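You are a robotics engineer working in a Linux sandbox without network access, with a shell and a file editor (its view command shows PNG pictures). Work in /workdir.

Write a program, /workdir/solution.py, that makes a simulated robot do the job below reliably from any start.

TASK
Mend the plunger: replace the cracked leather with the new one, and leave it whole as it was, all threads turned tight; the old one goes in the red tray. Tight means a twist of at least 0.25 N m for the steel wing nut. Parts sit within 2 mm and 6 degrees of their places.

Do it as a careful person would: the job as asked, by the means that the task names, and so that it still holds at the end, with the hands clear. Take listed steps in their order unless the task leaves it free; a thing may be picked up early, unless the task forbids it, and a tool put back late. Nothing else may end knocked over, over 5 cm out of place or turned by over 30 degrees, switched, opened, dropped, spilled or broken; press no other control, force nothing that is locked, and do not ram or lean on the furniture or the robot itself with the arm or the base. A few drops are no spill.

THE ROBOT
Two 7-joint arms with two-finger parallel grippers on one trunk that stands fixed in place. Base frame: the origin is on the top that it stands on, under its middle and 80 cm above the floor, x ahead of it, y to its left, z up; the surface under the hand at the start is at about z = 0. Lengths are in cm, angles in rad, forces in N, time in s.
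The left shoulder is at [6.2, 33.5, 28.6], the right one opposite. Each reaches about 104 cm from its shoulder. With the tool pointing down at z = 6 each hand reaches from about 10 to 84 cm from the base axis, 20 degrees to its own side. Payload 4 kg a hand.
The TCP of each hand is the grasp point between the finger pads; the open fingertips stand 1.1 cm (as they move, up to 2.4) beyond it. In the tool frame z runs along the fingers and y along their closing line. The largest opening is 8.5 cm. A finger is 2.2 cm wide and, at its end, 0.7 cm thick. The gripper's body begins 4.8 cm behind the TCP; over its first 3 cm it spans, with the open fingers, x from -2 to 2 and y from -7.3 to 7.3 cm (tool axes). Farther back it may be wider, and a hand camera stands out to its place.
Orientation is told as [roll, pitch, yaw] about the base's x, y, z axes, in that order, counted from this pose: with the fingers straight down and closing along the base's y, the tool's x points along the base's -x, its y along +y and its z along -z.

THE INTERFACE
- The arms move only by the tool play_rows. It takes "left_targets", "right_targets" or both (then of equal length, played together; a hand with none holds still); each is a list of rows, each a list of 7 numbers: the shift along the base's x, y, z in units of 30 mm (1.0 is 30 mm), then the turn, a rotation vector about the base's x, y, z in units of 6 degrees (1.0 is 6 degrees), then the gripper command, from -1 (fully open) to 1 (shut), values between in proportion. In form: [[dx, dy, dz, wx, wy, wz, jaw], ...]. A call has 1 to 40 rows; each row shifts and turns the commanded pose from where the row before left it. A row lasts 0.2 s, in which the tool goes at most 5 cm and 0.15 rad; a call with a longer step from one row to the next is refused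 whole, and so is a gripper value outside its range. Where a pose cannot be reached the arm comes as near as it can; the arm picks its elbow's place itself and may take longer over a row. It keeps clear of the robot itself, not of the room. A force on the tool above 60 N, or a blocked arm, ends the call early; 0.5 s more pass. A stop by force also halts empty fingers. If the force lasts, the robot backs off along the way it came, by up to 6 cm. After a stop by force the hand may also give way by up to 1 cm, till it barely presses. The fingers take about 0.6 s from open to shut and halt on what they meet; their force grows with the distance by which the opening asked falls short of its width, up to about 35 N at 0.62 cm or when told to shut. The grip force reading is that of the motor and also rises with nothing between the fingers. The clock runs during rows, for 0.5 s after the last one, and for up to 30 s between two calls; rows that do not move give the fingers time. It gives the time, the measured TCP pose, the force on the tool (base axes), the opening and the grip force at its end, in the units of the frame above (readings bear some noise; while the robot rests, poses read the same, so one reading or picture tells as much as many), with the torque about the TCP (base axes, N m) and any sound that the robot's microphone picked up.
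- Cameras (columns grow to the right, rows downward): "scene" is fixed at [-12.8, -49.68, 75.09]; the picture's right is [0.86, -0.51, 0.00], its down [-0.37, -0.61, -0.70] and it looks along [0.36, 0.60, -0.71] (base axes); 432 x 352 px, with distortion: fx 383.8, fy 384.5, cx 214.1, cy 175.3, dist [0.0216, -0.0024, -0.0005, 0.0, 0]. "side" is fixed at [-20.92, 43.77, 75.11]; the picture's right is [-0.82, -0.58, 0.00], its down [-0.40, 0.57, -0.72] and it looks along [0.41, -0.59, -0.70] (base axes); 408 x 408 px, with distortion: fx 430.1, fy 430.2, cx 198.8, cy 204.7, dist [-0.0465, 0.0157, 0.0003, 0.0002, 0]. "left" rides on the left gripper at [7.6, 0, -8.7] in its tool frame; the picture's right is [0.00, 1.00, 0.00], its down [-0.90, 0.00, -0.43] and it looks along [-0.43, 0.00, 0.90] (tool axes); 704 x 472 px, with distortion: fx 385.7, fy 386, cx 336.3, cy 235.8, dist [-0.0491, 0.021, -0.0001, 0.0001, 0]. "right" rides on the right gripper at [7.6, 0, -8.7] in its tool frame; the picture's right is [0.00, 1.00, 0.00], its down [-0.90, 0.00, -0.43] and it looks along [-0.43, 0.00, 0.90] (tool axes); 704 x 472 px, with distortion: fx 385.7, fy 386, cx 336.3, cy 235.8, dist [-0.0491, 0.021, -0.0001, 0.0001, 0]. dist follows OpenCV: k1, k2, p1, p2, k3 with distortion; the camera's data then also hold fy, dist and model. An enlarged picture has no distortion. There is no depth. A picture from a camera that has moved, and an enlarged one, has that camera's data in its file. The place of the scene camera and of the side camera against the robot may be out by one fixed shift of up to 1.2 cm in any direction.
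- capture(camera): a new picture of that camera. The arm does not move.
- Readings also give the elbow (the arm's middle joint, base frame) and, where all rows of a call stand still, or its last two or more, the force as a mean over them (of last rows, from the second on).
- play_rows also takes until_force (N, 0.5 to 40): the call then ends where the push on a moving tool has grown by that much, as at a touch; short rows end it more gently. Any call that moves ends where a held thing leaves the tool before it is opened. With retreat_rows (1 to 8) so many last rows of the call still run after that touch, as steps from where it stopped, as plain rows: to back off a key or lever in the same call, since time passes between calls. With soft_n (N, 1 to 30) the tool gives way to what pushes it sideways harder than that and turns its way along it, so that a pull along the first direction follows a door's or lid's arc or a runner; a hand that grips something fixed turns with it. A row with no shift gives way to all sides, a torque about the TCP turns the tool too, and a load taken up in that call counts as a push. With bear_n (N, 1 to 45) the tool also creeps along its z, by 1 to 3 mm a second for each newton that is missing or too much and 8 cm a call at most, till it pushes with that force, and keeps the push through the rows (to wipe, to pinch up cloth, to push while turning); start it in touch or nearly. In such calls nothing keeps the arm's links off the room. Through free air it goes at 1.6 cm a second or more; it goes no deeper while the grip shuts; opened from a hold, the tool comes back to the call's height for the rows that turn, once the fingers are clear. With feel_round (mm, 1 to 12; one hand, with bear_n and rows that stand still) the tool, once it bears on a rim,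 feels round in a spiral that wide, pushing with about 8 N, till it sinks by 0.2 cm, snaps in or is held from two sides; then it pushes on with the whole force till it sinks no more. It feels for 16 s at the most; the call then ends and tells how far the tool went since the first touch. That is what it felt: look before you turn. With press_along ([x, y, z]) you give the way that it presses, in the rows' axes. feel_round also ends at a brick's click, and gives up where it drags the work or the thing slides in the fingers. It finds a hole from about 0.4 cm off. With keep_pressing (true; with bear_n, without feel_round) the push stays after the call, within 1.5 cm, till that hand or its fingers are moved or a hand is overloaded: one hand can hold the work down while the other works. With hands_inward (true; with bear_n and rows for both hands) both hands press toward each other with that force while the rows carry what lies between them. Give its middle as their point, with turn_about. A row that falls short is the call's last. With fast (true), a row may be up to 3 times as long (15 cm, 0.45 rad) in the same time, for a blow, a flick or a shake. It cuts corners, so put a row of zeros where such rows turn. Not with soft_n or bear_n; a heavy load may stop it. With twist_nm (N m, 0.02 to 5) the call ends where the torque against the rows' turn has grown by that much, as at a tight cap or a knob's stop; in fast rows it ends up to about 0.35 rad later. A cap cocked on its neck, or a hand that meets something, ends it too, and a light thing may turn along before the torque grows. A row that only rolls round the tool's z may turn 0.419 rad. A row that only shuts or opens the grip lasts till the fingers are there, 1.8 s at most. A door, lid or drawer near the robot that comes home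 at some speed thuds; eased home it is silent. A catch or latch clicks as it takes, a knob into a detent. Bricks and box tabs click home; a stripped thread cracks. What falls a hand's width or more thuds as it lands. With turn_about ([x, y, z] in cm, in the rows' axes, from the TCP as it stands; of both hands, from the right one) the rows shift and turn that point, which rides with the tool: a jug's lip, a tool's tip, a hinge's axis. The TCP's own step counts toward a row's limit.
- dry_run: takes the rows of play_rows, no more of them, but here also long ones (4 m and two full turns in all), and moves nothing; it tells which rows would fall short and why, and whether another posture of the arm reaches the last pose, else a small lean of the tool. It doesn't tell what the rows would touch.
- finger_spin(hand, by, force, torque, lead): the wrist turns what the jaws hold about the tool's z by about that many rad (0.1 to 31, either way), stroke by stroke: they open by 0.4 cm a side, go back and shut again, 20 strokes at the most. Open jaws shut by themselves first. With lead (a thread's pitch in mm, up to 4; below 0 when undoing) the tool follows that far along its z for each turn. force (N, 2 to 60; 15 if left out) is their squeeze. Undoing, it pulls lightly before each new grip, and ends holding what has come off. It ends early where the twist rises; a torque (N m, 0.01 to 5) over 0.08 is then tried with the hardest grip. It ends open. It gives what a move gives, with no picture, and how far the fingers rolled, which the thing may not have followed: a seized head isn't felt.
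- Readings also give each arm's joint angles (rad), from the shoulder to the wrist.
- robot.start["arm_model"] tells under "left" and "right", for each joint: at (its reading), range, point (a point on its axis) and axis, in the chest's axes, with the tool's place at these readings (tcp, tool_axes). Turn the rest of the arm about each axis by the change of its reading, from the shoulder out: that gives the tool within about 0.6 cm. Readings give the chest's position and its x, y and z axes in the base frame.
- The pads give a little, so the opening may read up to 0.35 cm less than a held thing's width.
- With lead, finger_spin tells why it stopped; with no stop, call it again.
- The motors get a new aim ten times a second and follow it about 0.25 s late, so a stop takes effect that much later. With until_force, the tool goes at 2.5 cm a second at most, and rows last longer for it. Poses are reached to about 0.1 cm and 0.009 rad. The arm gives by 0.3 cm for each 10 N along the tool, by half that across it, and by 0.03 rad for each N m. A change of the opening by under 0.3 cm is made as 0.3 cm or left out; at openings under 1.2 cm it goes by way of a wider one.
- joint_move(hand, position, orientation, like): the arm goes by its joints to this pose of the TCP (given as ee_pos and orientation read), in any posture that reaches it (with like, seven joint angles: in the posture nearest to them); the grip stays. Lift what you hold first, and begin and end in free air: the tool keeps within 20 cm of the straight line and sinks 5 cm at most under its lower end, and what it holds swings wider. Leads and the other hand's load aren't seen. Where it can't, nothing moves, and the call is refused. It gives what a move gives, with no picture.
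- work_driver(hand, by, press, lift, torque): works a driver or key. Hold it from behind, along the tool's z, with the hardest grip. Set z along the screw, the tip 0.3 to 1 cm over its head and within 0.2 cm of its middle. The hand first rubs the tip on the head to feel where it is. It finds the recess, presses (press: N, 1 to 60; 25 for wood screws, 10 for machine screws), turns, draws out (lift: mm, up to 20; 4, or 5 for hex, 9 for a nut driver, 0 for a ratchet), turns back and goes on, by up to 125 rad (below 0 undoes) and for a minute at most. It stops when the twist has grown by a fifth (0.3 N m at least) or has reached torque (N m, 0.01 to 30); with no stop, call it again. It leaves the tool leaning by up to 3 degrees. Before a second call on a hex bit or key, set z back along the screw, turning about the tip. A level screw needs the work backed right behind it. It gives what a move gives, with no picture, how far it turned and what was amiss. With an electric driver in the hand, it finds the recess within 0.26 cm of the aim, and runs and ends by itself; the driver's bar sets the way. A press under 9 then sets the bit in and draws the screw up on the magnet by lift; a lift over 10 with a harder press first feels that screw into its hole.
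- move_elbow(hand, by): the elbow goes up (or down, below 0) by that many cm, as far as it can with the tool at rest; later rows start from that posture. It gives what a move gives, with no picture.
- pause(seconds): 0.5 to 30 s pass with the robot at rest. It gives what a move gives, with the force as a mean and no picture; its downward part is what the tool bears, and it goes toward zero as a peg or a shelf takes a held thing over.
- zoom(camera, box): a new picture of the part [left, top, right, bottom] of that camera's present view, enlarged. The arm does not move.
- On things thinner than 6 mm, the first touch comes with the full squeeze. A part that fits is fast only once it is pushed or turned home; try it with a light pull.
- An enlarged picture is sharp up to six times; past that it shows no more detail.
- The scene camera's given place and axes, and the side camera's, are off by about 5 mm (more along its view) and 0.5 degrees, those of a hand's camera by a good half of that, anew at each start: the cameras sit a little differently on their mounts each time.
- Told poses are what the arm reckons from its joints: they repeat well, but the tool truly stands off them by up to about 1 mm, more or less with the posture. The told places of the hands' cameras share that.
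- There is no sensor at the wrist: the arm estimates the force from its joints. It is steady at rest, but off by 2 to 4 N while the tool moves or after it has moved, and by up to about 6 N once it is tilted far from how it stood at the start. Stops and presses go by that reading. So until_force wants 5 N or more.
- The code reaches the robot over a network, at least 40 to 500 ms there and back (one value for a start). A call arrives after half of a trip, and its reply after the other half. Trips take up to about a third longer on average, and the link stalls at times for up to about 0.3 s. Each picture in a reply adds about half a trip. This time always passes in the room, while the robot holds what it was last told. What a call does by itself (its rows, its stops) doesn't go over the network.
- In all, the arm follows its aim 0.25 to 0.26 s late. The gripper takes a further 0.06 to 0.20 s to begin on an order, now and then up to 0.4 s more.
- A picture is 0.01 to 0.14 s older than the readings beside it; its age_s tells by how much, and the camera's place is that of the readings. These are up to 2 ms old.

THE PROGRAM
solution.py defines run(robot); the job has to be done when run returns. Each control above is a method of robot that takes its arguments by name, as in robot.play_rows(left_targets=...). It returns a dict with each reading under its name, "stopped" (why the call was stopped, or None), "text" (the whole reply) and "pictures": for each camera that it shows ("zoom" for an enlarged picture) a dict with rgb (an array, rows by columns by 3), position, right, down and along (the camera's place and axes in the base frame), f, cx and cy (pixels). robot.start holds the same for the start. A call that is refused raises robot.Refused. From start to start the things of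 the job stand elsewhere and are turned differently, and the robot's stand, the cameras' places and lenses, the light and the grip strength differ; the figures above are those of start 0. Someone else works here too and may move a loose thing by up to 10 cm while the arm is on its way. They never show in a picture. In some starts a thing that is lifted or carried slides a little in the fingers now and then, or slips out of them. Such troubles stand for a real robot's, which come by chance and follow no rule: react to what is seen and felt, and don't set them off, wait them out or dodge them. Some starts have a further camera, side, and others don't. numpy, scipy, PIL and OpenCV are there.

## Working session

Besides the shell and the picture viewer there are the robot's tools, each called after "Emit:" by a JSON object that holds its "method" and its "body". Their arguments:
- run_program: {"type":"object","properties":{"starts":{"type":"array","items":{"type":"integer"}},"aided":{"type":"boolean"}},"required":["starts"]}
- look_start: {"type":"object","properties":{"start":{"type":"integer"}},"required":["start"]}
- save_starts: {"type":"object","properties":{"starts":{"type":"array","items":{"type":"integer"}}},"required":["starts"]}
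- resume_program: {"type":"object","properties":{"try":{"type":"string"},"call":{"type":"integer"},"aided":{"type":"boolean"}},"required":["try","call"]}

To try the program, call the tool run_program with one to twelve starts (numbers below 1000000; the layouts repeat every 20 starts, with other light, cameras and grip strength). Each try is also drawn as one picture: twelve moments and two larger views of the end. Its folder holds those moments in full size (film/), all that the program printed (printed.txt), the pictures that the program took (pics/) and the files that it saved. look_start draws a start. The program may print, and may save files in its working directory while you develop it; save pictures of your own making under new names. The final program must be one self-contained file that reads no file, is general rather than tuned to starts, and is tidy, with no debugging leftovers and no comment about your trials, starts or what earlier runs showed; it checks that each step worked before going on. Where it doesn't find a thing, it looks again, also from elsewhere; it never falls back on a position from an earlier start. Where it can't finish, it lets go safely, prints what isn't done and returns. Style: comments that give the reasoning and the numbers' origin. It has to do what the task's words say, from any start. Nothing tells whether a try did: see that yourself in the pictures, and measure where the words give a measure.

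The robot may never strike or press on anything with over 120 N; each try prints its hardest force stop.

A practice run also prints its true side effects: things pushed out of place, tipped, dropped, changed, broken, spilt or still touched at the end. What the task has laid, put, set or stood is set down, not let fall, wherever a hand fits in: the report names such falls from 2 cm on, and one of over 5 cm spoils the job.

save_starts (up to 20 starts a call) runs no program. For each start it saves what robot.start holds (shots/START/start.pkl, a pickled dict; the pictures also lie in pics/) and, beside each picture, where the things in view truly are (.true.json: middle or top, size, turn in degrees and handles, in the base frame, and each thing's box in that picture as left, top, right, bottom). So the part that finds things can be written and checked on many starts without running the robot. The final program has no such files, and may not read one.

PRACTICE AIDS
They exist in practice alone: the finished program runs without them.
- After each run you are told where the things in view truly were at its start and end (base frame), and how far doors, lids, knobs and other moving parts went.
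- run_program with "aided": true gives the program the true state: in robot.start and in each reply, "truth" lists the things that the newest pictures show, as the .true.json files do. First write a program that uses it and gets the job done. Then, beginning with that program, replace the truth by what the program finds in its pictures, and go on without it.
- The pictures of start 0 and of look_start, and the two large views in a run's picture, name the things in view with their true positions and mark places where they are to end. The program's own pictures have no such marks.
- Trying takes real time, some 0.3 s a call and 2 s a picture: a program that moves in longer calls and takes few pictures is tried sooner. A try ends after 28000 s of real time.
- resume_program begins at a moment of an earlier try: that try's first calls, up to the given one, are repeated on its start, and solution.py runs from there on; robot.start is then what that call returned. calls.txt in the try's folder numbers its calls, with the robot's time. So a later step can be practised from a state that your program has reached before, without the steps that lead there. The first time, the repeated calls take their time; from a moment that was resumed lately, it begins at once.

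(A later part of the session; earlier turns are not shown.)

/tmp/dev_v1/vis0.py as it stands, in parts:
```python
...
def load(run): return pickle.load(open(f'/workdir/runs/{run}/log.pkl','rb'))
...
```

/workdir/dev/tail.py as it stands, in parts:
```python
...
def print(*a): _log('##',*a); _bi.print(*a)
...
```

```bash
cd /workdir && sed -n 380,760p dev/p5_job.py
```

```text
                return self.drag(part)
            way, (hover, grasp), grip = self.choose(options, 7.0)
            self.follow(way, grip.opening)
            part.place = self.inspect(part, planned)
            if part.place is None:
                raise Trouble(f"the {part.name} is no longer where it was")
            shift = part.place.middle - planned.middle
            wings = 1 if part.shape.round else abs(part.place.R[:, 0] @ planned.R[:, 0])
            if np.linalg.norm(shift) < 0.5 and min(part.place.axis @ planned.axis, wings) > np.cos(np.radians(8)):
                break
        else:
            raise Trouble(f"the {part.name} does not stay in one place")
        # Its lowest point tells best how far down the fingers may go.
        shift[2] = part.place.bottom - planned.bottom
        hover, grasp, planned = hover.at(hover.p + shift), grasp.at(grasp.p + shift), part.place
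        self.move(grasp.toward(hover, 4.5 / np.linalg.norm(hover.p - grasp.p)))
        if self.move(grasp, step=0.5, until_force=8) and self.arm.pose.p[2] > grasp.p[2] + 0.25:
            part.place = None
            raise Trouble(f"a finger met something on its way down to the {part.name}")
        part.place = self.inspect(part, planned)
        if part.place is None or apart(part.place.middle, planned.middle) > 0.5:
            raise Trouble(f"the {part.name} was moved while the hand came down")
        self.centre(grasp.p + part.place.middle - planned.middle, within=0.15)
        self.move(grip.squeeze)
        on_rod, place = self.on_rod(part), part.place
        self.hold(part, grip)
        overhang = 3.4 - apart(place.points, self.axis).min()
        if place.middle[2] < 5 and overhang > 0:        # it has to come out from under the leather's seat
            self.move(self.arm.aim.at(self.arm.aim.p + spin(bearing(place.middle - self.axis)) @ [overhang, 0, 0.8]))
        self.lift(ROD_TOP + 1.2 if on_rod else place.bottom + 4)

    def drag(self, part):
        """Where the fingers cannot get round a part, their shut tips bear lightly on it and draw it
        3 cm toward open bench, or toward the middle of the tray."""
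        place, obstacles, options = part.place, self.obstacles(but=part), []
        goal = self.tray.p if self.is_in_tray(part) else self.bare_spot(place.middle)
        pull = spin(bearing(goal - place.middle)) @ [3, 0, 0]
        for yaw, pitch, _ in grid(YAWS, around(40, 10), [0]):
            pose = Pose.leaning(place.middle, yaw, 0, pitch)
            pose = pose.at(pose.p - fingertip(0) * pose.R[:, 2] + UP * 0.8)
            room = min(self.clearance(p, 0.0, obstacles)[0] for p in (pose, pose.at(pose.p + pull)))
            if comfortable(pose) and room > 0:
                options.append((abs(pitch) / 20 - min(room, 1.5), [pose.up(7), pose, pose.at(pose.p + pull)]))
        way, (_, pose, _) = self.choose(options, 0.0)
        self.follow(way, 0.0)
        part.place, part.fell, part.misses = None, True, 0
        self.move(pose.up(2))
        self.move(pose.up(-1.2), step=0.3, until_force=6)
        self.move(self.arm.aim.at(self.arm.aim.p + pull), step=0.4, until_force=15)
        self.move(self.arm.aim.level(17))

    def hold(self, part, grip):
        """Checks by the opening that the jaws have the part: the pads give by up to 0.35 cm, a
        leather by 0.3 cm more, and empty jaws go to what was asked."""
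        pose, place, part.place = self.arm.pose, part.place, None
        if not max(grip.width - 0.75, grip.squeeze + 0.2) < self.arm.opening < grip.width + 0.4:
            self.move(grip.opening)
            raise Trouble(f"the jaws did not close on the {part.name} as they should")
        self.held, self.grip, self.held_at, part.misses = part, grip, self.arm.opening, 0
        self.in_hand = Placed(part.shape, (place.p - pose.p) @ pose.R, pose.R.T @ place.R)

    def lift(self, bottom):
        self.move(self.arm.aim.up(bottom - self.carried().bottom), step=1.0)
        self.inspect_hand()

    def release(self, opening):
        """Opens, rises clear of the part and returns where it should now be."""
        part, expected = self.held, self.carried()
        self.held, part.fell = None, False
        self.move(opening, self.arm.aim.level(max(self.arm.aim.p[2] + 7.5, 11)), step=1.5)
        return expected

    def placing(self, point, yaw, tilt=0):
        """The tool's pose that has the held part over the point with its lowest edge at that
        height: upright, or with so much of its tilt left."""
        pose = Pose([0, 0, 0], yaw)
        lean = swing(self.upward(self.held, pose.R @ self.in_hand.axis, pose.R), UP)
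        pose = Pose([0, 0, 0], yaw, lean * max(0, 1 - np.radians(tilt) / (np.linalg.norm(lean) + 1e-9)))
        part = self.carried(pose)
        return pose.at(point - [*part.middle[:2], part.bottom])

    def hover_over(self, point, opening):
        """Carries the held part high enough over the point for the camera to see past it.  A part
        that was taken lying is stood up, or so nearly that it tips onto its foot."""
        obstacles, options = self.obstacles(), []
        for yaw, tilt, _ in grid(YAWS, np.arange(0, 181, 10), [0]):
            pose = self.placing(point, yaw, tilt)
            room, to_clutter = self.clearance(pose, opening, obstacles)
            if comfortable(pose) and room > 0.1:
                cost = tilt / 5 + abs(yaw - self.arm.aim.yaw) / 150 - min(room, 1.5) - 2 * min(to_clutter, 1.0)
                options.append((cost, [pose.up(11), pose], yaw, tilt))
        way, _, yaw, tilt = self.choose(options, self.arm.asked)
        self.follow(way)
        return yaw, tilt

    def set_down(self, point, yaw, tilt, opening):
        """Lowers the held part till it touches, and looks where it stands."""
        part = self.held
        self.move(self.placing(point + UP * 4.5, yaw, tilt))
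        self.inspect_hand()
        self.move(self.placing(point + UP * 4.5, yaw, tilt))
        self.move(self.placing(point - UP * 0.3, yaw, tilt), step=0.4, until_force=6)
        if self.carried().bottom > point[2] + 0.9:
            raise Trouble(f"something is in the way of the {part.name}")
        expected = self.release(opening)
        part.place = self.inspect(part, expected) if tilt < 15 else None
        part.fell = part.place is None

    def free_room(self):
        """For each cell, how far round it the bench is known to be bare."""
        taken = ~self.bench.bare
        for part in self.parts:
            if part.place is not None:
                taken |= apart(self.bench.cells, part.place.middle) < part.shape.size
        return self.bench.distance_to(taken)

    def bare_spot(self, near):
        """A roomy place near that point, where the hand can come straight down."""
        cells = self.bench.cells
        handy = (apart(cells, SHOULDER) > 27) & (apart(cells, [0, 0, 0]) > 12) \
            & (apart(cells, self.axis) > 8) & (cells[..., 0] > 5) & (cells[..., 0] < FAR_SIDE - 8)
        worth = np.where(handy, np.minimum(self.free_room(), 5) - 0.1 * apart(cells, near), -np.inf)
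        return cells[np.unravel_index(worth.argmax(), worth.shape)]

    def park(self):
        """Sets the held part on bare bench near the plunger, looking at that place again on arrival."""
        for _ in range(3):
            spot = self.bare_spot(self.axis)
            yaw, tilt = self.hover_over(spot, self.grip.opening)
            self.survey()
            if self.bench.look_up(self.free_room(), spot) > 2.8:        # wider than any of the parts' feet
                return self.set_down(spot, yaw, tilt, self.grip.opening)
        raise Trouble(f"there is no bare place for the {self.held.name}")

    def discard(self):
        """Sets the cracked leather in the middle of the tray, looking for the tray again on arrival."""
        for _ in range(3):
            tray = self.tray
            yaw, tilt = self.hover_over(tray.p + UP * TRAY_FLOOR, 6.6)
            self.find_tray()
            if apart(self.tray.p, tray.p) < 0.5 and apart(self.carried().middle, tray.p) < 1:
                return self.set_down(self.tray.p + UP * TRAY_FLOOR, yaw, tilt, 6.6)
        raise Trouble("the tray does not stay in one place")

    # ------------------------------------------------------------ onto the rod

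    def mountings(self):
        """Ways to hold the part upright beside the rod's end and on its seat, with their costs."""
        obstacles = self.obstacles(but=self.held)
        for yaw in YAWS if angle_between(self.in_hand.axis, -UP) < STEEPEST else []:
            seated = self.placing(self.axis + UP * (NUT_START if self.held is self.nut else self.held.seat), yaw)
            beside = self.placing(self.axis + UP * (ROD_TOP + 2) + spin(yaw) @ [4.5, 0, 0], yaw)
            room = min(self.clearance(pose, self.grip.opening, obstacles)[0] for pose in (seated, beside))
            if room > 0.1 and comfortable(seated) and comfortable(beside):
                post = self.clearance(seated, self.grip.opening, (np.array(ROBOT), *obstacles[1:]))[0]
                yield abs(yaw - self.arm.aim.yaw) / 150 - min(post, 2.5), [beside, seated], yaw

    def aim_at_rod(self, options):
        """Brings the held part to 4.5 cm beside the rod's end, where the camera sees both, and
        measures that end.  The errors of arm and camera are then the same for part and rod."""
        way, _, yaw = self.choose(options, self.arm.asked)
        self.follow(way)
        expected = self.axis + UP * ROD_TOP
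        view = self.arm.look(expected, 2.5)
        middles = expected + ROD_END.middle + grid(around(0.3, 0.03), around(0.3, 0.03), [0])
        found = fit(view, next(search(view, ROD_END, middles, [np.eye(3)], 0.03)), (0.05, 0.05, 0), 0)
        # Glare may drown the brass end; the axis as measured at the outset is good to about 1 mm.
        return (found.p if found.score > 0.35 else expected), yaw

    def thread_on(self, end, yaw):
        """Gets the held part's hole over the rod's end.  Play and chamfer forgive about 1.3 mm;
        after a miss it is measured again and tried a little to one side after another."""
        for offset in [(0, 0, 0)] * 2 + [spin(a) @ [0.13, 0, 0] for a in (0, 180, 90, 270)]:
            self.inspect_hand()
            self.move(self.placing(end + UP * 0.5, yaw), step=1.5)
            self.inspect_hand()
            self.move(self.placing(end + offset + UP * 0.25, yaw))
            self.centre(end + offset, self.in_hand.p)
            self.move(self.arm.aim.up(-0.8), step=0.2, until_force=6)
            if self.inspect_hand().p[2] < ROD_TOP - 0.3:
                return
            self.move(self.arm.aim.up(1.0))
        raise Trouble(f"the {self.held.name} does not go over the rod")

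    def mount(self):
        """Puts the held part on the rod and lowers it till it rests."""
        part, options = self.held, list(self.mountings())
        if not options:
            return self.park()              # to stand it up and take it anew
        self.thread_on(*self.aim_at_rod(options))
        rests = (NUT_START if part is self.nut else part.seat) + 0.25
        for force in (6, 10, 14):
            self.move(self.arm.aim.up(part.seat - 0.4 - self.carried().p[2]), step=0.3, until_force=force)
            if self.inspect_hand().p[2] < rests:
                break
            # It binds: give way to the side force, at the arm's 0.15 cm for 10 N.
            self.move(self.arm.aim.at(self.arm.aim.p + 0.015 * self.arm.force * [1, 1, 0] + UP * 0.2))
        else:
            self.lift(ROD_TOP + 1.2)
            raise Trouble(f"the {part.name} binds on the rod")
        self.release(self.grip.opening)
        part.place = self.inspect_rod(part)

    # ------------------------------------------------------------ the thread

    def reach_for_nut(self):
        """Brings the open fingers round the nut on the rod, square to its wings and 3 mm above its underside."""
        low, _ = self.stroke
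        for _ in range(3):
            wings = bearing(self.nut.place.R[:, 0])
            self.go(Pose(self.axis + UP * (ROD_TOP + 5), low + (wings - low) % 180), NUT_HUB.opening)
            self.nut.place = self.inspect_rod(self.nut)
            if self.nut.place is None:
                raise Trouble("the wing nut is not on the rod")
            if abs(self.nut.place.R[:, 0] @ self.arm.pose.R[:, 1]) < 0.25:
                break
        grasp = self.arm.aim.level(self.nut.place.p[2] + 0.3 + fingertip(NUT_HUB.width))
        if self.move(grasp, step=0.5, until_force=8):
            raise Trouble("a finger met something on its way down to the wing nut")
        self.centre(self.axis)

    def unscrew(self):
        """Half a turn at a time; after each, a pull of 3.5 mm (about 10 N) tells whether it is free."""
        self.reach_for_nut()
        (low, high), pose, back = self.stroke, self.arm.aim, []
        start = self.nut.place
        for _ in range(24):                 # twice what the 9 mm of thread need
            top = Pose(pose.p + UP * PITCH * (high - pose.yaw) / 360, high)
            self.move(*back, NUT_HUB.squeeze, top, top.up(0.35), step=0.2, rest=2)
            if self.arm.pose.p[2] - top.p[2] > 0.22 and self.arm.force[2] > -7:
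                self.nut.place = Placed(NUT, [*start.p[:2], self.arm.pose.p[2] - 0.3 - fingertip(NUT_HUB.width)],
                                        spin(high))
                self.hold(self.nut, NUT_HUB)
                return self.lift(ROD_TOP + 1.2)
            pose = Pose(top.p, low)
            back = [top, NUT_HUB.opening, pose]
        self.nut.place = None
        self.move(NUT_HUB.opening)
        raise Trouble("the wing nut does not come off")

    def screw_down(self):
        """Turns the nut home.  At 45 degrees a second, the stop at the first rise of the twist comes
        soon enough; from there it goes in steps of 4 degrees (0.2 to 0.4 N m), reading the twist at rest."""
        self.reach_for_nut()
        (low, high), pose = self.stroke, self.arm.aim
        centre, lowest = pose.p, NUT_SEAT + 0.3 + fingertip(NUT_HUB.width)
        self.move(NUT_HUB.squeeze)
        turned = careful = 0
        while self.arm.twist < TIGHT:
            if turned > 24 * 180:
                raise Trouble("the wing nut does not draw tight")
            if self.arm.aim.yaw < low + 2:
                self.move(NUT_HUB.opening, Pose(centre, high), NUT_HUB.squeeze)
            yaw = max(low, self.arm.aim.yaw - (4 if careful else 180))
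            turned += self.arm.aim.yaw - yaw
            centre = np.r_[centre[:2], max(lowest, pose.p[2] - PITCH * turned / 360)]
            stopped = self.move(Pose(centre, yaw), roll=9, **({"rest": 1} if careful else {"twist_nm": 0.3}))
            # The wings have up to 70 degrees of play between the fingers.
            careful = 18 if stopped or self.arm.twist > 0.3 else max(0, careful - 1)
        twist = self.arm.twist
        self.move(NUT_HUB.opening, self.arm.aim.level(ROD_TOP + 5), step=1.5)
        self.nut.place = self.inspect_rod(self.nut)
        return twist

    # ------------------------------------------------------------ the steps

    def is_parked(self, part):
        return apart(part.place.middle, self.axis) > 6 and not self.is_in_tray(part)

    def is_in_tray(self, part):
        inside = np.abs((part.place.points - self.tray.p) @ self.tray.R)
        return (inside.max(0) < [5.5, 5.0, 7.0]).all()

    def is_discarded(self, part):
        return self.is_in_tray(part) and not part.fell

    def is_mounted(self, part):
        rests = ROD_TOP - 0.4 if part is self.nut else part.seat + 0.2
        return self.on_rod(part) and part.place.p[2] < rests and part.place.tilt < 6 and not part.fell

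    def recover(self):
        """Gets the hand up into free air after a trouble, so that it can look and start again."""
        for _ in range(2):
            try:
                return self.move(self.arm.aim.level(max(self.arm.aim.p[2], 17)), step=1.5)
            except Trouble as why:
                print(f"Trouble: {why}")

    def bring(self, part, put, done):
        """Finds, takes and puts the part, until a look shows that it is where it belongs."""
        for _ in range(16):
            try:
                if self.held is None:
                    if part.place is None:
                        self.find(part)
                    if done(part):
                        return
                    self.unscrew() if part is self.nut and self.on_rod(part) else self.take(part)
                if self.held:
                    put()
            except Trouble as why:
                print(f"Trouble: {why}")
                part.misses += self.held is None
                self.recover()
        raise GiveUp(f"the {part.name} could not be brought to its place")

    def fasten(self):
        for _ in range(4):
            self.bring(self.nut, self.mount, self.is_mounted)
            try:
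                twist = self.screw_down()
                if self.nut.place and self.nut.place.p[2] < NUT_SEAT + 0.15:
                    return print(f"The wing nut is seated and was turned with {twist:.2f} N m.")
                self.nut.fell = self.nut.place is not None      # tight too soon: take it off and start it anew
            except Trouble as why:
                print(f"Trouble: {why}")
                self.nut.place = None
                self.arm.move(NUT_HUB.opening)
                self.recover()
        raise GiveUp("the wing nut could not be tightened")

    def prepare(self):
        """The left hand makes room.  Everything is found before anything is taken apart."""
        left = Arm(self.robot, "left")
        left.move(left.aim.level(max(left.aim.p[2], HIGH)), Pose([36, 42, HIGH], 45))
        self.move(0.0, self.arm.aim.level(max(self.arm.aim.p[2], HIGH)), Pose([24, -10, HIGH], -120), OVERLOOKS[0])
        self.survey()
        self.find_plunger()
        self.go(OVERLOOKS[0], 0.0)
        self.find_tray()
        self.find(self.new)

    def check_tray(self):
        """Withdraws to an overlook and makes sure that the cracked leather still lies in the tray."""
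        self.go(OVERLOOKS[0], 0.0)
        self.find_tray()
        self.old.place = self.inspect(self.old, self.old.place)
        self.bring(self.old, self.discard, self.is_discarded)
        self.go(OVERLOOKS[0], 0.0)

    def let_go(self):
        """Leaves things safe: what is held is set down, and the hand rises."""
        try:
            if self.held:
                self.park()
        except (Trouble, GiveUp):
            if self.held:
                self.arm.move(self.arm.aim.up(-self.carried().bottom), step=0.4, until_force=6)
                self.arm.move(self.grip.opening)
        self.held = None
        self.recover()


def run(robot):
    job = Job(robot)
    steps = [("find the things", job.prepare),
             ("take off the wing nut", lambda: job.bring(job.nut, job.park, job.is_parked)),
             ("take off the spreader", lambda: job.bring(job.spreader, job.park, job.is_parked)),
             ("put the cracked leather in the tray", lambda: job.bring(job.old, job.discard, job.is_discarded)),
             ("put on the new leather", lambda: job.bring(job.new, job.mount, job.is_mounted)),
             ("put on the spreader", lambda: job.bring(job.spreader, job.mount, job.is_mounted)),
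             ("put on the wing nut and tighten it", job.fasten),
             ("check the tray and withdraw", job.check_tray)]
    for index, (_, step) in enumerate(steps):
        try:
            step()
        except (Trouble, GiveUp) as why:
            job.let_go()
            print(f"Stopped: {why}. Not done: " + "; ".join(name for name, _ in steps[index:]) + ".")
            return
    print("The plunger is mended and the cracked leather lies in the red tray.")
```

```bash
cd /workdir && cat dev/tail.py dev/build.py dev/ed.py dev/off.py dev/x_drop.py; ls runs
```

```text
# ======== development harness (not part of the final program)
import pickle as _pk, io as _io, builtins as _bi, traceback as _tb, time as _tm, sys as _sys
_OUT=_io.StringIO(); _VIEWS=[]; _CALLS=[]
np.set_printoptions(precision=2,suppress=True,linewidth=200)
def _log(*a): _bi.print(*a,file=_OUT)
def print(*a): _log('##',*a); _bi.print(*a)
class _Proxy:
    def __init__(s,robot,replay=None):
        s.r=robot; s.Refused=robot.Refused; s.replay=list(replay or []); s.start=s.replay.pop(0)[2] if replay else robot.start; s.truth=None; _CALLS.append(('start',{},s.start))
    def __getattr__(s,name):
        def call(**k):
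            if s.replay:
                n,k0,r=s.replay.pop(0)
                if n!=name or repr(k0)!=repr(k): _log('REPLAY DIFFERS',len(_CALLS),n,name)
            else: r=getattr(s.r,name)(**k)
            _CALLS.append((name,k,r)); c=len(_CALLS)-1
            if name=='play_rows' and 'right_targets' in k:
                o={a:b for a,b in k.items() if 'targets' not in a}
                _log(f"{c:3d} t{r['t']} {_who()} n{len(k['right_targets'])} p{r['right_ee_pos']} o{np.degrees(r['right_orientation']).round(0)} F{r['right_force']} Tz{r['right_wrist_torque'][2]} w{r['right_opening']} g{r['right_gripper_force']}",o or '',(r['stopped'] or '')[:70],[l for l in r['text'].split('\n') if l.startswith('heard')] or '')
            if name=='dry_run' and 'every row' not in r['text']: _log(c,'dry',r['text'][:200].replace('\n',' | '))
            if name=='zoom': s.truth=r.get('truth')
            return r
        return call
def _who():
    f=_sys._getframe(2); names=[]
    while f:
        if f.f_code.co_name in vars(Job) and f.f_code.co_name not in('move','bring','follow'): names.append(f.f_code.co_name)
        f=f.f_back
    return '<'.join(names[:2])
def _true(job,part):
    for t in job.robot.truth or []:
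        if part.name.split()[0] in t['name'] and part.name.split()[-1] in t['name']: return f"TRUE {t['centre']} yaw {t['yaw']} tilt {t['tilt']}"
    return ''
def _desc(f): return 'None' if f is None else f"mid{f.middle} tilt {f.tilt:.1f} yaw {bearing(f.R[:,0]):.0f} score {f.score:.2f}"
def _wrap(name,post):
    old=getattr(Job,name)
    def new(self,*a,**k):
        r=old(self,*a,**k); post(self,r,*a); return r
    setattr(Job,name,new)
_wrap('inspect',lambda j,r,part,*a:_log(len(_CALLS)-1,'   inspect',part.name,_desc(r),'best %.2f'%max(_FITS[-3:]),_true(j,part)))
_wrap('inspect_rod',lambda j,r,part:_log(len(_CALLS)-1,'   inspect_rod',part.name,_desc(r),'best %.2f'%_FITS[-1],_true(j,part)))
_wrap('inspect_hand',lambda j,r:_log(len(_CALLS)-1,'   in hand',j.held.name,_desc(r),'tool',j.in_hand.middle,'skew %.1f'%angle_between(j.in_hand.axis,-UP),_true(j,j.held)))
_wrap('find_plunger',lambda j,r:_log('   plunger',j.axis,j.arm.mount[:3],np.degrees(j.arm.mount[3:]),j.stroke))
_wrap('find_tray',lambda j,r:_log('   tray',_desc(j.tray)))
_wrap('inspect_fallen',lambda j,r,part,mid,reach:_log(len(_CALLS)-1,'   fallen?',part.name,mid,_desc(r),'best %.2f'%max(_FITS[-150:]),_true(j,part)))
_wrap('choose',lambda j,r,o,*a:_log('   chose of',len(o),'yaw %.0f'%r[1][1].yaw,'lean',np.degrees(r[1][1].lean[:2]).round(0),[getattr(x,'width',x) for x in r[2:]]))
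_wrap('aim_at_rod',lambda j,r,*a:_log('   rod end',r[0],r[0]-j.axis,'yaw',r[1],'score %.2f'%_FITS[-1]))
_FITS=[]; _fit=fit
def fit(*a,**k):
    r=_fit(*a,**k); _FITS.append(r.score); return r
_run=run
def run(robot):
    replay=None
    #REPLAY
    p=_Proxy(robot,replay)
    try: _run(p)
    except Exception: print(_tb.format_exc())
    finally:
        open('steps.txt','w').write(_OUT.getvalue())
        for n,k,r in _CALLS:
            for pic in (r.get('pictures') or {}).values():
                if pic['rgb'].ndim==3: pic['rgb']=cv2.imencode('.png',pic['rgb'])[1].ravel()
        _pk.dump(_CALLS,open('calls.pkl','wb'))
"""python dev/build.py [final | dev [extra.py] [run N]]"""
import sys
s=''.join(open(f'/workdir/dev/{n}.py').read() for n in('p1_geometry','p2_things','p3_vision','p4_arm','p5_job'))
a=sys.argv[1:]
if a[0]=='dev':
    t=open('/workdir/dev/tail.py').read(); a=a[1:]
    if a and a[0].endswith('.py'): t+=open(a.pop(0)).read()
    if a: t=t.replace('#REPLAY',f"replay=_pk.load(open('/workdir/runs/{a[0]}/calls.pkl','rb'))[:{int(a[1])+1}]\n    for _,_,r in replay:\n        for pic in (r.get('pictures') or {{}}).values(): pic['rgb']=cv2.imdecode(pic['rgb'],1)")
    s+=t
open('/workdir/solution.py','w').write(s)
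def sub(p,a,b,n=1):
    s=open(p).read(); assert s.count(a)>=1,(p,a[:60]); open(p,'w').write(s.replace(a,b) if n==0 else s.replace(a,b,n))
def between(p,a,b,new):
    s=open(p).read(); i=s.index(a); j=s.index(b,i) if b else len(s); open(p,'w').write(s[:i]+new+s[j:])
P1,P2,P3,P4,P5=[f'/workdir/dev/{n}.py' for n in('p1_geometry','p2_things','p3_vision','p4_arm','p5_job')]
"""offline helpers on calls.pkl"""
import sys,pickle,time
exec(''.join(open(f'/workdir/dev/{n}.py').read() for n in('p1_geometry','p2_things','p3_vision','p4_arm','p5_job')))
np.set_printoptions(precision=2,suppress=True,linewidth=170)
def load(run):
    c=pickle.load(open(f'/workdir/runs/{run}/calls.pkl','rb'))
    for _,_,r in c:
        for pic in (r.get('pictures') or {}).values(): pic['rgb']=cv2.imdecode(pic['rgb'],1)
    return c
def mount_of(run):
    import re
    for l in open(f'/workdir/runs/{run}/steps.txt'):
        if l.startswith('   plunger'):
            a=[np.array(x.split(),float) for x in re.findall(r'\[([^\]]*)\]',l)]
            return a[0],np.r_[a[1],np.radians(a[2])]
    return None,np.zeros(6)
def V(c,i,m=np.zeros(6)):
    j=i
    while 'right_ee_pos' not in c[j][2]: j-=1
    r=c[j][2]; pics=c[i][2]['pictures']
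    return View(pics.get('zoom') or pics['right'],Pose.from_axes(r['right_ee_pos'],Rotation.from_euler('xyz',r['right_orientation']).as_matrix()@FINGERS_DOWN,-120),r['right_opening'],m)
def draw(v,things=(),others=(),label=None):
    im=cv2.copyMakeBorder(v.rgb[:,:,::-1].copy(),0,60,0,60,0)[:470,:700].copy()
    for t in things:
        for u in v.project(t.points[v.sees(t.points,(t,*others))]): cv2.circle(im,(int(u[0]*16),int(u[1]*16)),20,(255,0,255),-1,cv2.LINE_AA,4)
    if label: cv2.putText(im,str(label),(4,20),0,.7,(255,255,0),2)
    return im
def sheet(ims,out,cols=3,w=None):
    ims=list(ims)
    if w: ims=[cv2.resize(i,(w,w*470//700),interpolation=cv2.INTER_AREA) for i in ims]
    while len(ims)%cols: ims.append(ims[0]*0)
    cv2.imwrite(out,np.vstack([np.hstack(ims[i:i+cols]) for i in range(0,len(ims),cols)]))
def truth(c,i,n):
    for t in c[i][2].get('truth') or []:
        if n in t['name']: return t
if __name__=='__main__':
    c=load(sys.argv[1]); sheet([draw(V(c,int(i)),label=i) for i in sys.argv[4:]],'/workdir/pics/m1.png',int(sys.argv[2]),int(sys.argv[3]))

# ---- experiment: from a state with loose parts, drop them on purpose and let the program recover
def _drop(job,part,where,yaw=None):
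    job.go(job.placing(np.array(where,float),job.arm.aim.yaw if yaw is None else yaw),job.arm.asked)
    job.arm.move(job.grip.opening+.5); job.arm.move(job.arm.aim,rest=6)
    job.held=None; part.fell=True; _log('=== dropped',part.name,'at',where); job.recover()
def _until_held(job,part):
    for _ in range(12):
        try:
            if job.held: 
                if angle_between(job.in_hand.axis,-UP)<STEEPEST or part is job.old: return
                job.park()
            if part.place is None: job.find(part)
            job.unscrew() if part is job.nut and job.on_rod(part) else job.take(part)
        except Trouble as why:
            print('Trouble:',why); part.misses+=job.held is None; job.recover()
    raise GiveUp('test')
def _run(robot):
    job=Job(robot); job.prepare(); rng=np.random.default_rng(SEED)
    job.bring(job.nut,job.park,job.is_parked) if ORDER!=['new']*len(ORDER) else None
    for name in ORDER:
        part=getattr(job,name)
        if name=='old' and job.on_rod(job.spreader): job.bring(job.spreader,job.park,job.is_parked)
        try:
            _until_held(job,part)
            _drop(job,part,job.axis+spin(rng.uniform(-70,100))@[rng.uniform(*RANGE),0,12.4])
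            t0=len(_CALLS); _until_held(job,part); job.bring(part,job.park,job.is_parked); print('=== recovered',name,'in',len(_CALLS)-t0,'calls')
        except (Trouble,GiveUp) as why:
            print('=== FAILED',name,why); job.let_go()
002_start0
003_start0
004_start0
005_start2
006_start2
007_start2
008_start2
009_start1
010_start1
011_start1
012_start3
012_start8
013_start0
014_start0
015_start1
```

```bash
cd /workdir && python - <<'E'
import pickle
c=pickle.load(open('runs/015_start1/calls.pkl','rb'))
for i in range(449,460):
    n,k,r=c[i]
    print(i,n,[len(v) if isinstance(v,list) else v for v in k.values()],r.get('stopped'))
    if n=='play_rows':
        import numpy as np
        print('  sum',np.array(k['right_targets'])[:,:3].sum(0)*3)
        print('  ',[l for l in r['text'].split('\n') if not l.startswith('left') and not l.startswith('chest')])
E
python dev/build.py dev
```

```text
449 dry_run [20] None
450 dry_run [20] None
451 dry_run [20] None
452 dry_run [28] None
453 play_rows [34] None
  sum [-12.79 -30.33  -6.2 ]
   ['t: 1003.1', 'right_ee_pos: [3.3, -23.81, 31.04]', 'right_orientation: [0.01, -0.625, -0.524]', 'right_force: [1.6, -1.9, 0.5]', 'right_wrist_torque: [0.23, 0.34, -0.03]', 'right_opening: 0.0', 'right_gripper_force: 24.7', 'right_joint angles: [1.513, -0.044, -0.806, 2.079, 0.159, 1.689, 0.283]', 'right_elbow: [6.59, -35.31, 70.59]', "right hand out of reach, approached as far as the arm can: row 26 (row 26: the arm would meet the robot's body; short by 0.9 cm and 0.017 rad)", "right joints allow a turn about the tool's z of: [3.316, -2.793]"]
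454 play_rows [5] None
  sum [0.  0.  6.2]
   ['t: 1004.9', 'right_ee_pos: [3.31, -23.72, 37.23]', 'right_orientation: [0.005, -0.623, -0.526]', 'right_force: [0.7, -0.4, 0.9]', 'right_wrist_torque: [-0.07, 0.31, -0.2]', 'right_opening: 0.0', 'right_gripper_force: 24.6', 'right_joint angles: [1.478, -0.131, -0.752, 1.918, 0.162, 1.888, 0.422]', 'right_elbow: [6.2, -39.01, 70.2]', "right joints allow a turn about the tool's z of: [6.283, -2.618]"]
455 dry_run [16] None
456 dry_run [24] None
457 play_rows [9] None
  sum [-0.16 -0.37 -6.2 ]
   ['t: 1008.2', 'right_ee_pos: [3.2, -24.09, 30.93]', 'right_orientation: [0.003, -0.629, -0.263]', 'right_force: [-0.1, -1.9, -0.5]', 'right_wrist_torque: [0.19, 0.09, 0.18]', 'right_opening: 0.0', 'right_gripper_force: 24.7', 'right_joint angles: [1.597, -0.098, -0.857, 2.112, 0.188, 1.667, 0.414]', 'right_elbow: [6.9, -37.5, 70.39]', "right joints allow a turn about the tool's z of: [6.109, -2.618]"]
458 play_rows [5] None
  sum [0.  0.  6.2]
   ['t: 1010.1', 'right_ee_pos: [3.2, -24.09, 37.24]', 'right_orientation: [0.005, -0.623, -0.266]', 'right_force: [0.4, -0.5, -1.6]', 'right_wrist_torque: [-0.02, -0.02, -0.15]', 'right_opening: 0.0', 'right_gripper_force: 25.2', 'right_joint angles: [1.576, -0.197, -0.777, 1.95, 0.197, 1.862, 0.579]', 'right_elbow: [6.8, -41.69, 69.82]', "right joints allow a turn about the tool's z of: [6.283, -2.618]"]
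459 dry_run [16] None
```

Emit:
{"method": "run_program", "body": {"starts": [17]}}

```text
start 17: the program ran to its end; ended at 13 s after 6 calls; force stops 0; side effects: none; picture: runs/016_start17/film.png
truly, at the start (base frame, cm): new leather middle [5.4, -10.0, 0.9], turned -41.0 degrees; brass spreader middle [14.0, -12.0, 8.1], turned -90.0 degrees; steel wing nut middle [14.0, -12.0, 10.8], turned -90.0 degrees; cracked leather middle [14.0, -12.0, 7.1], turned -90.0 degrees; scrap tray top [12.5, 3.0, 0.4], turned -90.0 degrees; flower press crank middle [43.0, -4.0, 28.4], turned to 0.0 degrees (shut 0.0, open 1800.0); flower press platen middle [49.0, -4.0, 11.5], slid to 0.0 (shut 0.0, open 8.6); 200 gram weight middle [41.0, -55.0, 2.2], turned -90.0 degrees; 100 gram weight middle [41.0, -49.5, 1.8], turned -90.0 degrees; 50 gram weight middle [41.0, -44.0, 1.4], turned -90.0 degrees; 20 gram weight middle [41.0, -38.5, 1.0], turned -90.0 degrees; olive soap cake middle [28.0, -39.0, 2.0], turned -98.0 degrees; 20 gram weight middle [41.0, -33.0, 1.0], turned -90.0 degrees; daisy head middle [31.5, -5.5, 0.7], turned -10.0 degrees; daisy head middle [29.0, 6.0, 0.7], turned -90.0 degrees; daisy head middle [25.5, -0.5, 0.7], turned -50.0 degrees
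truly, at the end (base frame, cm): new leather middle [5.4, -10.0, 0.9], turned -41.0 degrees; brass spreader middle [14.0, -12.0, 8.1], turned -90.0 degrees; steel wing nut middle [14.0, -12.0, 10.8], turned -90.0 degrees; cracked leather middle [14.0, -12.0, 7.1], turned -90.0 degrees; scrap tray top [12.5, 3.0, 0.4], turned -90.0 degrees; nutcracker lever middle [53.9, 44.0, 20.8], turned to 0.0 degrees (shut 0.0, open 93.0); flower press crank middle [43.0, -4.0, 28.4], turned to 0.0 degrees (shut 0.0, open 1800.0); olive soap cake middle [28.0, -39.0, 2.0], turned -98.0 degrees; beeswax block middle [28.0, -28.0, 1.9], turned -80.0 degrees; 20 gram weight middle [41.0, -33.0, 1.0], turned -90.0 degrees; 20 gram weight middle [41.0, -38.5, 1.0], turned -90.0 degrees; 50 gram weight middle [41.0, -44.0, 1.4], turned -90.0 degrees; kernel dish middle [31.0, 25.0, 2.1], turned -90.0 degrees; 100 gram weight middle [41.0, -49.5, 1.8], turned -90.0 degrees; walnut middle [46.0, 27.0, 1.4], turned 70.0 degrees
truly, parts that move: flower press crank turns from 0 (shut) to 1800 (open) degrees: 0 at the start, 0 to 0 on the way, 0 at the end; flower press platen slides from 0 (shut) to 86 (open) mm: 0 at the start, 0 to 0 on the way, 0 at the end; nutcracker lever turns from 0 (shut) to 93 (open) degrees: 0 at the start, 0 to 0 on the way, 0 at the end
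Stopped: the arm fell short of its pose. Not done: find the things; take off the wing nut; take off the spreader; put the cracked leather in the tray; put on the new leather; put on the spreader; put on the wing nut and tighten it; check the tray and withdraw.
```

```bash
cd /workdir && cat runs/016_start17/steps.txt; python - <<'E'
import pickle
c=pickle.load(open('runs/016_start17/calls.pkl','rb'))
for i in range(len(c)):
    n,k,r=c[i]
    print(i,n,[len(v) if isinstance(v,list) else v for v in k.values()],r.get('stopped'))
    if n in('play_rows','start'):
        print('  ',[l for l in r['text'].split('\n') if not l.startswith('chest')])
E
```

```text
  2 t10.1 prepare n32 p[32.98, -34.22, 41.95] o[  0.  -0. -64.] F[-1.2, -0.2, 1.4] Tz0.18 w0.0 g25.6   
  5 t12.2 overlooks<find_plunger n5 p[33.02, -34.28, 41.93] o[  0.  -0. -64.] F[-0.3, -0.6, 0.3] Tz0.21 w0.0 g25.7   
  6 t13.0 recover<let_go n1 p[33.02, -34.28, 41.92] o[  0.  -0. -64.] F[-0.3, -0.4, 0.2] Tz0.21 w0.0 g25.9   
## Stopped: the arm fell short of its pose. Not done: find the things; take off the wing nut; take off the spreader; put the cracked leather in the tray; put on the new leather; put on the spreader; put on the wing nut and tighten it; check the tray and withdraw.
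0 start [] None
   ['t: 0.0', 'left_ee_pos: [45.91, -2.8, 40.5]', 'left_orientation: [0.0, 0.0, 0.0]', 'left_force: [0.1, 0.0, 0.0]', 'left_wrist_torque: [-0.02, 0.03, 0.01]', 'left_opening: 8.52', 'left_gripper_force: 0.1', 'left_joint angles: [0.747, 0.579, 0.047, 0.745, -0.028, 1.817, 2.428]', 'left_elbow: [23.31, 17.69, 63.8]', 'right_ee_pos: [43.38, -61.92, 31.23]', 'right_orientation: [0.0, 0.0, 0.0]', 'right_force: [-0.1, 0.0, 0.2]', 'right_wrist_torque: [0.0, -0.01, -0.01]', 'right_opening: 8.52', 'right_gripper_force: 0.0', 'right_joint angles: [-0.372, 0.41, 0.449, 1.353, -0.176, 1.417, -2.327]', 'right_elbow: [21.61, -39.8, 67.1]']
1 play_rows [17] None
   ['t: 4.2', 'left_ee_pos: [35.94, 42.1, 42.03]', 'left_orientation: [0.0, 0.0, 0.782]', 'left_force: [1.0, -0.4, -0.1]', 'left_wrist_torque: [0.19, 0.09, 0.04]', 'left_opening: 8.52', 'left_gripper_force: 0.1', 'left_joint angles: [0.117, -0.014, 0.412, 1.51, 0.005, 1.644, 2.655]', 'left_elbow: [5.7, 33.61, 70.7]', 'right_ee_pos: [43.39, -61.91, 31.22]', 'right_orientation: [0.0, 0.0, 0.0]', 'right_force: [-0.7, 0.1, -0.4]', 'right_wrist_torque: [-0.05, -0.08, 0.0]', 'right_opening: 8.52', 'right_gripper_force: 0.0', 'right_joint angles: [-0.372, 0.41, 0.449, 1.353, -0.176, 1.417, -2.327]', 'right_elbow: [21.61, -39.69, 67.09]', "left joints allow a turn about the tool's z of: [0.349, -5.585]"]
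2 play_rows [32] None
   ['t: 10.1', 'left_ee_pos: [35.96, 42.06, 42.04]', 'left_orientation: [0.0, -0.002, 0.789]', 'left_force: [0.6, -0.6, 0.2]', 'left_wrist_torque: [0.18, 0.01, 0.07]', 'left_opening: 8.52', 'left_gripper_force: 0.1', 'left_joint angles: [0.119, -0.014, 0.41, 1.511, 0.007, 1.642, 2.644]', 'left_elbow: [5.7, 33.61, 70.7]', 'right_ee_pos: [32.98, -34.22, 41.95]', 'right_orientation: [0.004, -0.005, -1.112]', 'right_force: [-1.2, -0.2, 1.4]', 'right_wrist_torque: [-0.1, -0.25, 0.18]', 'right_opening: 0.0', 'right_gripper_force: 25.6', 'right_joint angles: [1.049, 0.766, 2.379, 1.621, -0.578, 2.049, -3.056]', 'right_elbow: [22.11, -8.32, 58.62]', 'right hand out of reach, approached as far as the arm can: row 16 (row 16: joint 6, 7 at its end (1 is at the shoulder); short by 2.6 cm and 0.105 rad)', "right joints allow a turn about the tool's z of: [0.0, -6.283]"]
3 zoom ['right', 4] None
4 dry_run [16] None
5 play_rows [5] None
   ['t: 12.2', 'left_ee_pos: [35.96, 42.05, 42.04]', 'left_orientation: [0.0, -0.002, 0.789]', 'left_force: [0.5, -0.6, 0.3]', 'left_mean force: [0.62, -0.6, 0.22]', 'left_wrist_torque: [0.17, 0.02, 0.08]', 'left_opening: 8.52', 'left_gripper_force: 0.1', 'left_joint angles: [0.119, -0.014, 0.41, 1.51, 0.007, 1.642, 2.644]', 'left_elbow: [5.7, 33.61, 70.7]', 'right_ee_pos: [33.02, -34.28, 41.93]', 'right_orientation: [0.003, -0.001, -1.112]', 'right_force: [-0.3, -0.6, 0.3]', 'right_mean force: [-0.27, -0.54, 0.29]', 'right_wrist_torque: [-0.09, -0.08, 0.21]', 'right_opening: 0.0', 'right_gripper_force: 25.7', 'right_joint angles: [1.045, 0.764, 2.374, 1.62, -0.576, 2.049, -3.056]', 'right_elbow: [22.19, -8.3, 58.69]', "right joints allow a turn about the tool's z of: [0.0, -6.283]"]
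6 play_rows [1] None
   ['t: 13.0', 'left_ee_pos: [35.96, 42.05, 42.04]', 'left_orientation: [0.0, -0.002, 0.789]', 'left_force: [0.6, -0.7, 0.2]', 'left_mean force: [0.63, -0.6, 0.23]', 'left_wrist_torque: [0.17, 0.02, 0.07]', 'left_opening: 8.52', 'left_gripper_force: 0.0', 'left_joint angles: [0.119, -0.014, 0.41, 1.51, 0.007, 1.642, 2.644]', 'left_elbow: [5.7, 33.61, 70.7]', 'right_ee_pos: [33.02, -34.28, 41.92]', 'right_orientation: [0.003, -0.001, -1.112]', 'right_force: [-0.3, -0.4, 0.2]', 'right_mean force: [-0.29, -0.52, 0.26]', 'right_wrist_torque: [-0.11, -0.06, 0.21]', 'right_opening: 0.0', 'right_gripper_force: 25.9', 'right_joint angles: [1.045, 0.764, 2.374, 1.62, -0.576, 2.049, -3.056]', 'right_elbow: [22.19, -8.3, 58.69]', "right joints allow a turn about the tool's z of: [0.0, -6.283]"]
```

```bash
cd /workdir && ls shots | head -50 | tr '\n' ' '; python - <<'E'
import pickle,numpy as np
np.set_printoptions(precision=2,suppress=True,linewidth=200)
for s in range(20):
    r=pickle.load(open(f'shots/{s}/start.pkl','rb'))
    print(s,'R',r['right_ee_pos'],r['right_joint angles'],'L',r['left_ee_pos'],r['left_joint angles'])
r=pickle.load(open(f'shots/0/start.pkl','rb'))
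print(r.keys())
import pprint; pprint.pprint(r['arm_model']['right'])
E
```

```text
0 1 10 11 12 13 14 15 16 17 18 19 2 3 4 5 6 7 8 9 0 R [42.01, -18.66, 31.16] [-0.426, 0.394, -1.141, 1.595, 0.365, 1.386, 2.386] L [36.69, 8.17, 35.12] [0.452, 0.215, -0.288, 1.484, 0.061, 1.454, 2.402]
1 R [34.5, -30.36, 35.21] [1.888, -0.578, 1.098, 1.796, 0.508, 1.623, 2.306] L [36.63, 8.47, 35.18] [0.41, 0.211, -0.332, 1.489, 0.068, 1.454, 2.4]
2 R [35.79, -11.53, 39.93] [0.279, 0.148, -0.41, 1.415, 0.059, 1.59, 2.456] L [41.19, 20.41, 32.12] [-0.262, 0.23, -0.75, 1.618, 0.159, 1.356, 2.632]
3 R [38.62, -24.97, 38.13] [-0.88, 0.398, -1.599, 1.541, 0.396, 1.607, 2.435] L [36.77, 8.28, 34.41] [0.571, 0.202, -0.129, 1.511, 0.026, 1.426, 2.44]
4 R [40.48, -21.74, 37.23] [-0.63, 0.339, -1.307, 1.497, 0.326, 1.553, 2.473] L [44.15, 12.84, 34.23] [0.044, 0.354, -0.646, 1.386, 0.211, 1.47, 2.463]
5 R [41.69, -35.04, 31.32] [2.03, -0.707, 1.337, 1.73, 0.684, 1.597, 2.396] L [45.65, 5.39, 40.49] [0.485, 0.431, -0.22, 1.004, 0.093, 1.714, 2.47]
6 R [47.17, -26.94, 34.72] [-0.651, 0.595, -1.421, 1.41, 0.586, 1.62, 2.435] L [42.41, 17.59, 29.59] [-0.126, 0.297, -0.689, 1.618, 0.194, 1.299, 2.546]
7 R [41.44, -19.9, 33.72] [-0.45, 0.318, -1.08, 1.559, 0.281, 1.435, 2.494] L [44.27, 12.38, 29.58] [0.073, 0.38, -0.606, 1.497, 0.218, 1.333, 2.443]
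8 R [44.92, -9.75, 30.07] [0.183, 0.41, -0.538, 1.422, 0.211, 1.367, 2.417] L [38.74, 24.75, 36.87] [2.297, -0.681, 1.199, 1.627, 0.639, 1.756, 2.087]
9 R [30.54, -21.93, 40.41] [1.237, -0.168, 0.67, 1.665, 0.103, 1.607, 2.573] L [45.25, 8.27, 33.63] [0.286, 0.401, -0.429, 1.297, 0.164, 1.477, 2.442]
10 R [46.32, -28.43, 29.83] [-0.707, 0.564, -1.332, 1.573, 0.552, 1.442, 2.48] L [36.1, 10.5, 37.45] [0.323, 0.169, -0.387, 1.47, 0.066, 1.515, 2.433]
11 R [46.86, -27.59, 31.71] [-0.675, 0.572, -1.354, 1.506, 0.56, 1.508, 2.461] L [36.52, 9.08, 35.02] [0.291, 0.211, -0.466, 1.504, 0.096, 1.449, 2.381]
12 R [37.42, -4.21, 35.28] [0.726, 0.272, -0.019, 1.389, 0.005, 1.48, 2.396] L [38.59, 25.05, 34.98] [2.183, -0.538, 1.332, 1.689, 0.524, 1.588, 2.267]
13 R [41.29, -43.95, 37.26] [0.745, 0.286, 1.398, 1.532, -0.279, 1.559, -2.491] L [54.33, 0.22, 32.78] [0.531, 0.709, -0.169, 0.771, 0.112, 1.669, 2.489]
14 R [35.8, -11.63, 36.06] [0.246, 0.154, -0.443, 1.536, 0.066, 1.468, 2.45] L [45.05, 30.39, 33.81] [-0.81, 0.545, -1.443, 1.511, 0.539, 1.557, 2.52]
15 R [37.61, -0.81, 35.31] [0.806, 0.332, 0.021, 1.306, -0.007, 1.504, 2.353] L [46.86, 51.27, 33.53] [0.108, 0.384, 0.805, 1.391, -0.274, 1.48, -2.459]
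16 R [37.33, -26.91, 32.9] [2.077, -0.539, 1.292, 1.787, 0.52, 1.525, 2.286] L [45.31, 7.87, 33.33] [0.328, 0.403, -0.375, 1.297, 0.147, 1.47, 2.45]
17 R [43.38, -61.92, 31.23] [-0.372, 0.41, 0.449, 1.353, -0.176, 1.417, -2.327] L [45.91, -2.8, 40.5] [0.747, 0.579, 0.047, 0.745, -0.028, 1.817, 2.428]
18 R [37.41, -3.35, 38.54] [0.766, 0.283, 0.017, 1.272, -0.005, 1.587, 2.396] L [41.26, 35.41, 36.9] [1.948, -0.538, 1.388, 1.588, 0.529, 1.649, 2.597]
19 R [41.13, -43.5, 31.47] [0.785, 0.405, 1.525, 1.702, -0.408, 1.433, -2.344] L [45.79, 3.98, 38.03] [0.529, 0.449, -0.176, 1.052, 0.077, 1.646, 2.459]
dict_keys(['stopped', 'text', 't', 'left_ee_pos', 'left_orientation', 'left_force', 'left_wrist_torque', 'left_opening', 'left_gripper_force', 'left_joint angles', 'left_elbow', 'right_ee_pos', 'right_orientation', 'right_force', 'right_wrist_torque', 'right_opening', 'right_gripper_force', 'right_joint angles', 'right_elbow', 'chest position', 'chest axes', 'pictures', 'arm_model'])
{'at': [-0.42621, 0.39497, -1.14214, 1.59593, 0.3646, 1.38649, 2.38639],
 'axis': [[0.0, 0.0, 1.0],
          [0.4134, 0.9105, 0.0],
          [-0.3504, 0.1591, -0.923],
          [-0.5925, 0.7255, 0.35],
          [-0.7163, -0.6733, 0.1831],
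          [-0.685, 0.7286, -0.0005],
          [-0.0004, 0.0003, 1.0]],
 'point': [[6.0, -33.0, -12.83],
           [5.78, -33.49, 0.0],
           [12.89, -37.42, 19.42],
           [19.88, -40.3, 39.06],
           [34.43, -25.81, 35.47],
           [42.01, -18.66, 33.53],
           [42.0, -18.65, 16.78]],
 'range': [[-3.05433, 3.05433],
           [-2.19911, 2.19911],
           [-3.05433, 3.05433],
           [0.03491, 2.53073],
           [-3.05433, 3.05433],
           [-2.04204, 2.04204],
           [-3.05433, 3.05433]],
 'slides': [False, False, False, False, False, False, False],
 'tcp': [42.01, -18.66, 2.58],
 'tool_axes': [[-1.0, 0.0006, -0.0004],
               [0.0006, 1.0, -0.0003],
               [0.0004, -0.0003, -1.0]]}
```

```bash
cd /workdir && python - <<'E'
import pickle,numpy as np
c=pickle.load(open('runs/014_start0/calls.pkl','rb'))
for i in range(0,len(c),4):
    n,k,r=c[i]
    if n=='play_rows': print(i,r['right_ee_pos'],np.degrees(r['right_orientation']).round(0),r['right_joint angles'],r['right_elbow'])
E
```

```text
8 [13.72, -1.72, 21.98] [   0.   -0. -180.] [0.447, 0.305, -1.086, 1.984, 0.314, 1.033, -1.677] [17.29, -28.51, 68.88]
20 [13.79, -1.72, 15.49] [ -0.  -0. -90.] [0.431, 0.604, -1.281, 2.1, 0.71, 0.983, -0.531] [27.69, -24.11, 63.62]
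32 [13.99, -1.99, 12.31] [ -0.   0. -90.] [0.49, 0.635, -1.18, 2.155, 0.785, 0.885, -0.579] [28.09, -22.31, 62.79]
36 [14.02, -2.03, 12.58] [  0.   0. -30.] [0.408, 0.948, -1.546, 2.154, 1.04, 1.222, 0.164] [37.5, -20.59, 53.6]
40 [14.03, -2.04, 12.83] [  0.   0. -30.] [0.41, 0.939, -1.546, 2.15, 1.033, 1.223, 0.162] [37.28, -20.7, 53.9]
44 [14.03, -2.04, 13.12] [  0.   0. -30.] [0.407, 0.934, -1.552, 2.143, 1.021, 1.229, 0.173] [37.1, -20.81, 54.09]
64 [14.01, -2.09, 10.48] [   0.    0. -105.] [0.513, 0.691, -1.173, 2.183, 0.881, 0.871, -0.941] [29.49, -20.9, 61.4]
68 [14.0, -2.08, 16.32] [   0.    0. -105.] [0.389, 0.613, -1.344, 2.098, 0.721, 1.023, -0.81] [28.29, -25.0, 63.39]
72 [22.46, 1.76, 14.87] [   0.    0. -105.] [0.346, 0.747, -1.244, 1.927, 0.813, 1.094, -0.63] [32.81, -24.4, 59.9]
76 [22.45, 1.71, 8.39] [   0.    0. -105.] [0.419, 0.843, -1.119, 2.004, 0.965, 0.958, -0.747] [34.71, -21.2, 57.0]
84 [14.02, -2.05, 13.12] [   0.    0. -105.] [0.459, 0.648, -1.243, 2.147, 0.798, 0.93, -0.869] [28.69, -22.82, 62.49]
88 [14.03, -2.09, 14.85] [   0.    0. -105.] [0.424, 0.618, -1.286, 2.122, 0.744, 0.97, -0.822] [28.18, -24.09, 63.2]
92 [12.4, 13.02, 13.88] [  -0.   -0. -165.] [0.916, 0.71, -0.834, 1.679, 0.599, 1.025, -1.691] [23.1, -11.97, 60.8]
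96 [12.36, 13.07, 7.29] [  -0.   -0. -165.] [0.96, 0.81, -0.759, 1.744, 0.702, 0.878, -1.773] [23.91, -8.68, 57.89]
104 [11.8, -14.13, 6.86] [   0.  -15. -150.] [0.37, 0.654, -0.956, 2.407, 0.611, 0.628, -1.3] [29.78, -24.59, 62.31]
108 [11.81, -14.14, 2.45] [   0.  -15. -150.] [0.515, 0.749, -0.754, 2.443, 0.808, 0.461, -1.438] [31.0, -19.7, 59.69]
116 [14.25, -1.89, 14.03] [   0.  -15. -150.] [0.454, 0.684, -1.066, 1.955, 0.438, 1.038, -1.204] [29.91, -22.32, 61.61]
132 [22.5, 1.68, 3.87] [   0.   -0. -105.] [0.49, 0.892, -0.979, 2.035, 1.051, 0.84, -0.796] [34.99, -18.48, 55.41]
136 [22.54, 1.65, 7.92] [   0.   -0. -105.] [0.433, 0.831, -1.077, 2.005, 0.949, 0.927, -0.721] [34.19, -20.89, 57.41]
140 [12.9, -6.43, 17.06] [  -0.    0. -105.] [0.241, 0.504, -1.436, 2.208, 0.621, 0.955, -0.738] [25.48, -29.42, 65.71]
148 [14.02, -2.02, 10.88] [  -0.    0. -105.] [0.517, 0.656, -1.138, 2.178, 0.829, 0.841, -0.878] [28.29, -21.32, 62.29]
156 [18.95, 13.69, 17.01] [   0.  -20. -154.] [0.714, 0.92, -0.942, 1.288, 0.405, 1.422, -1.138] [31.6, -11.93, 54.49]
164 [15.31, 9.86, 16.93] [  0. -40.  -0.] [1.169, 0.883, -1.087, 1.799, 1.239, 1.677, 0.456] [19.38, -3.69, 55.69]
172 [15.27, 9.9, 16.92] [  0. -40.  -0.] [1.173, 0.885, -1.086, 1.798, 1.239, 1.677, 0.456] [19.29, -3.7, 55.7]
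176 [15.27, 9.9, 16.92] [  0. -40.  -0.] [1.173, 0.885, -1.086, 1.798, 1.239, 1.677, 0.456] [19.29, -3.7, 55.7]
```

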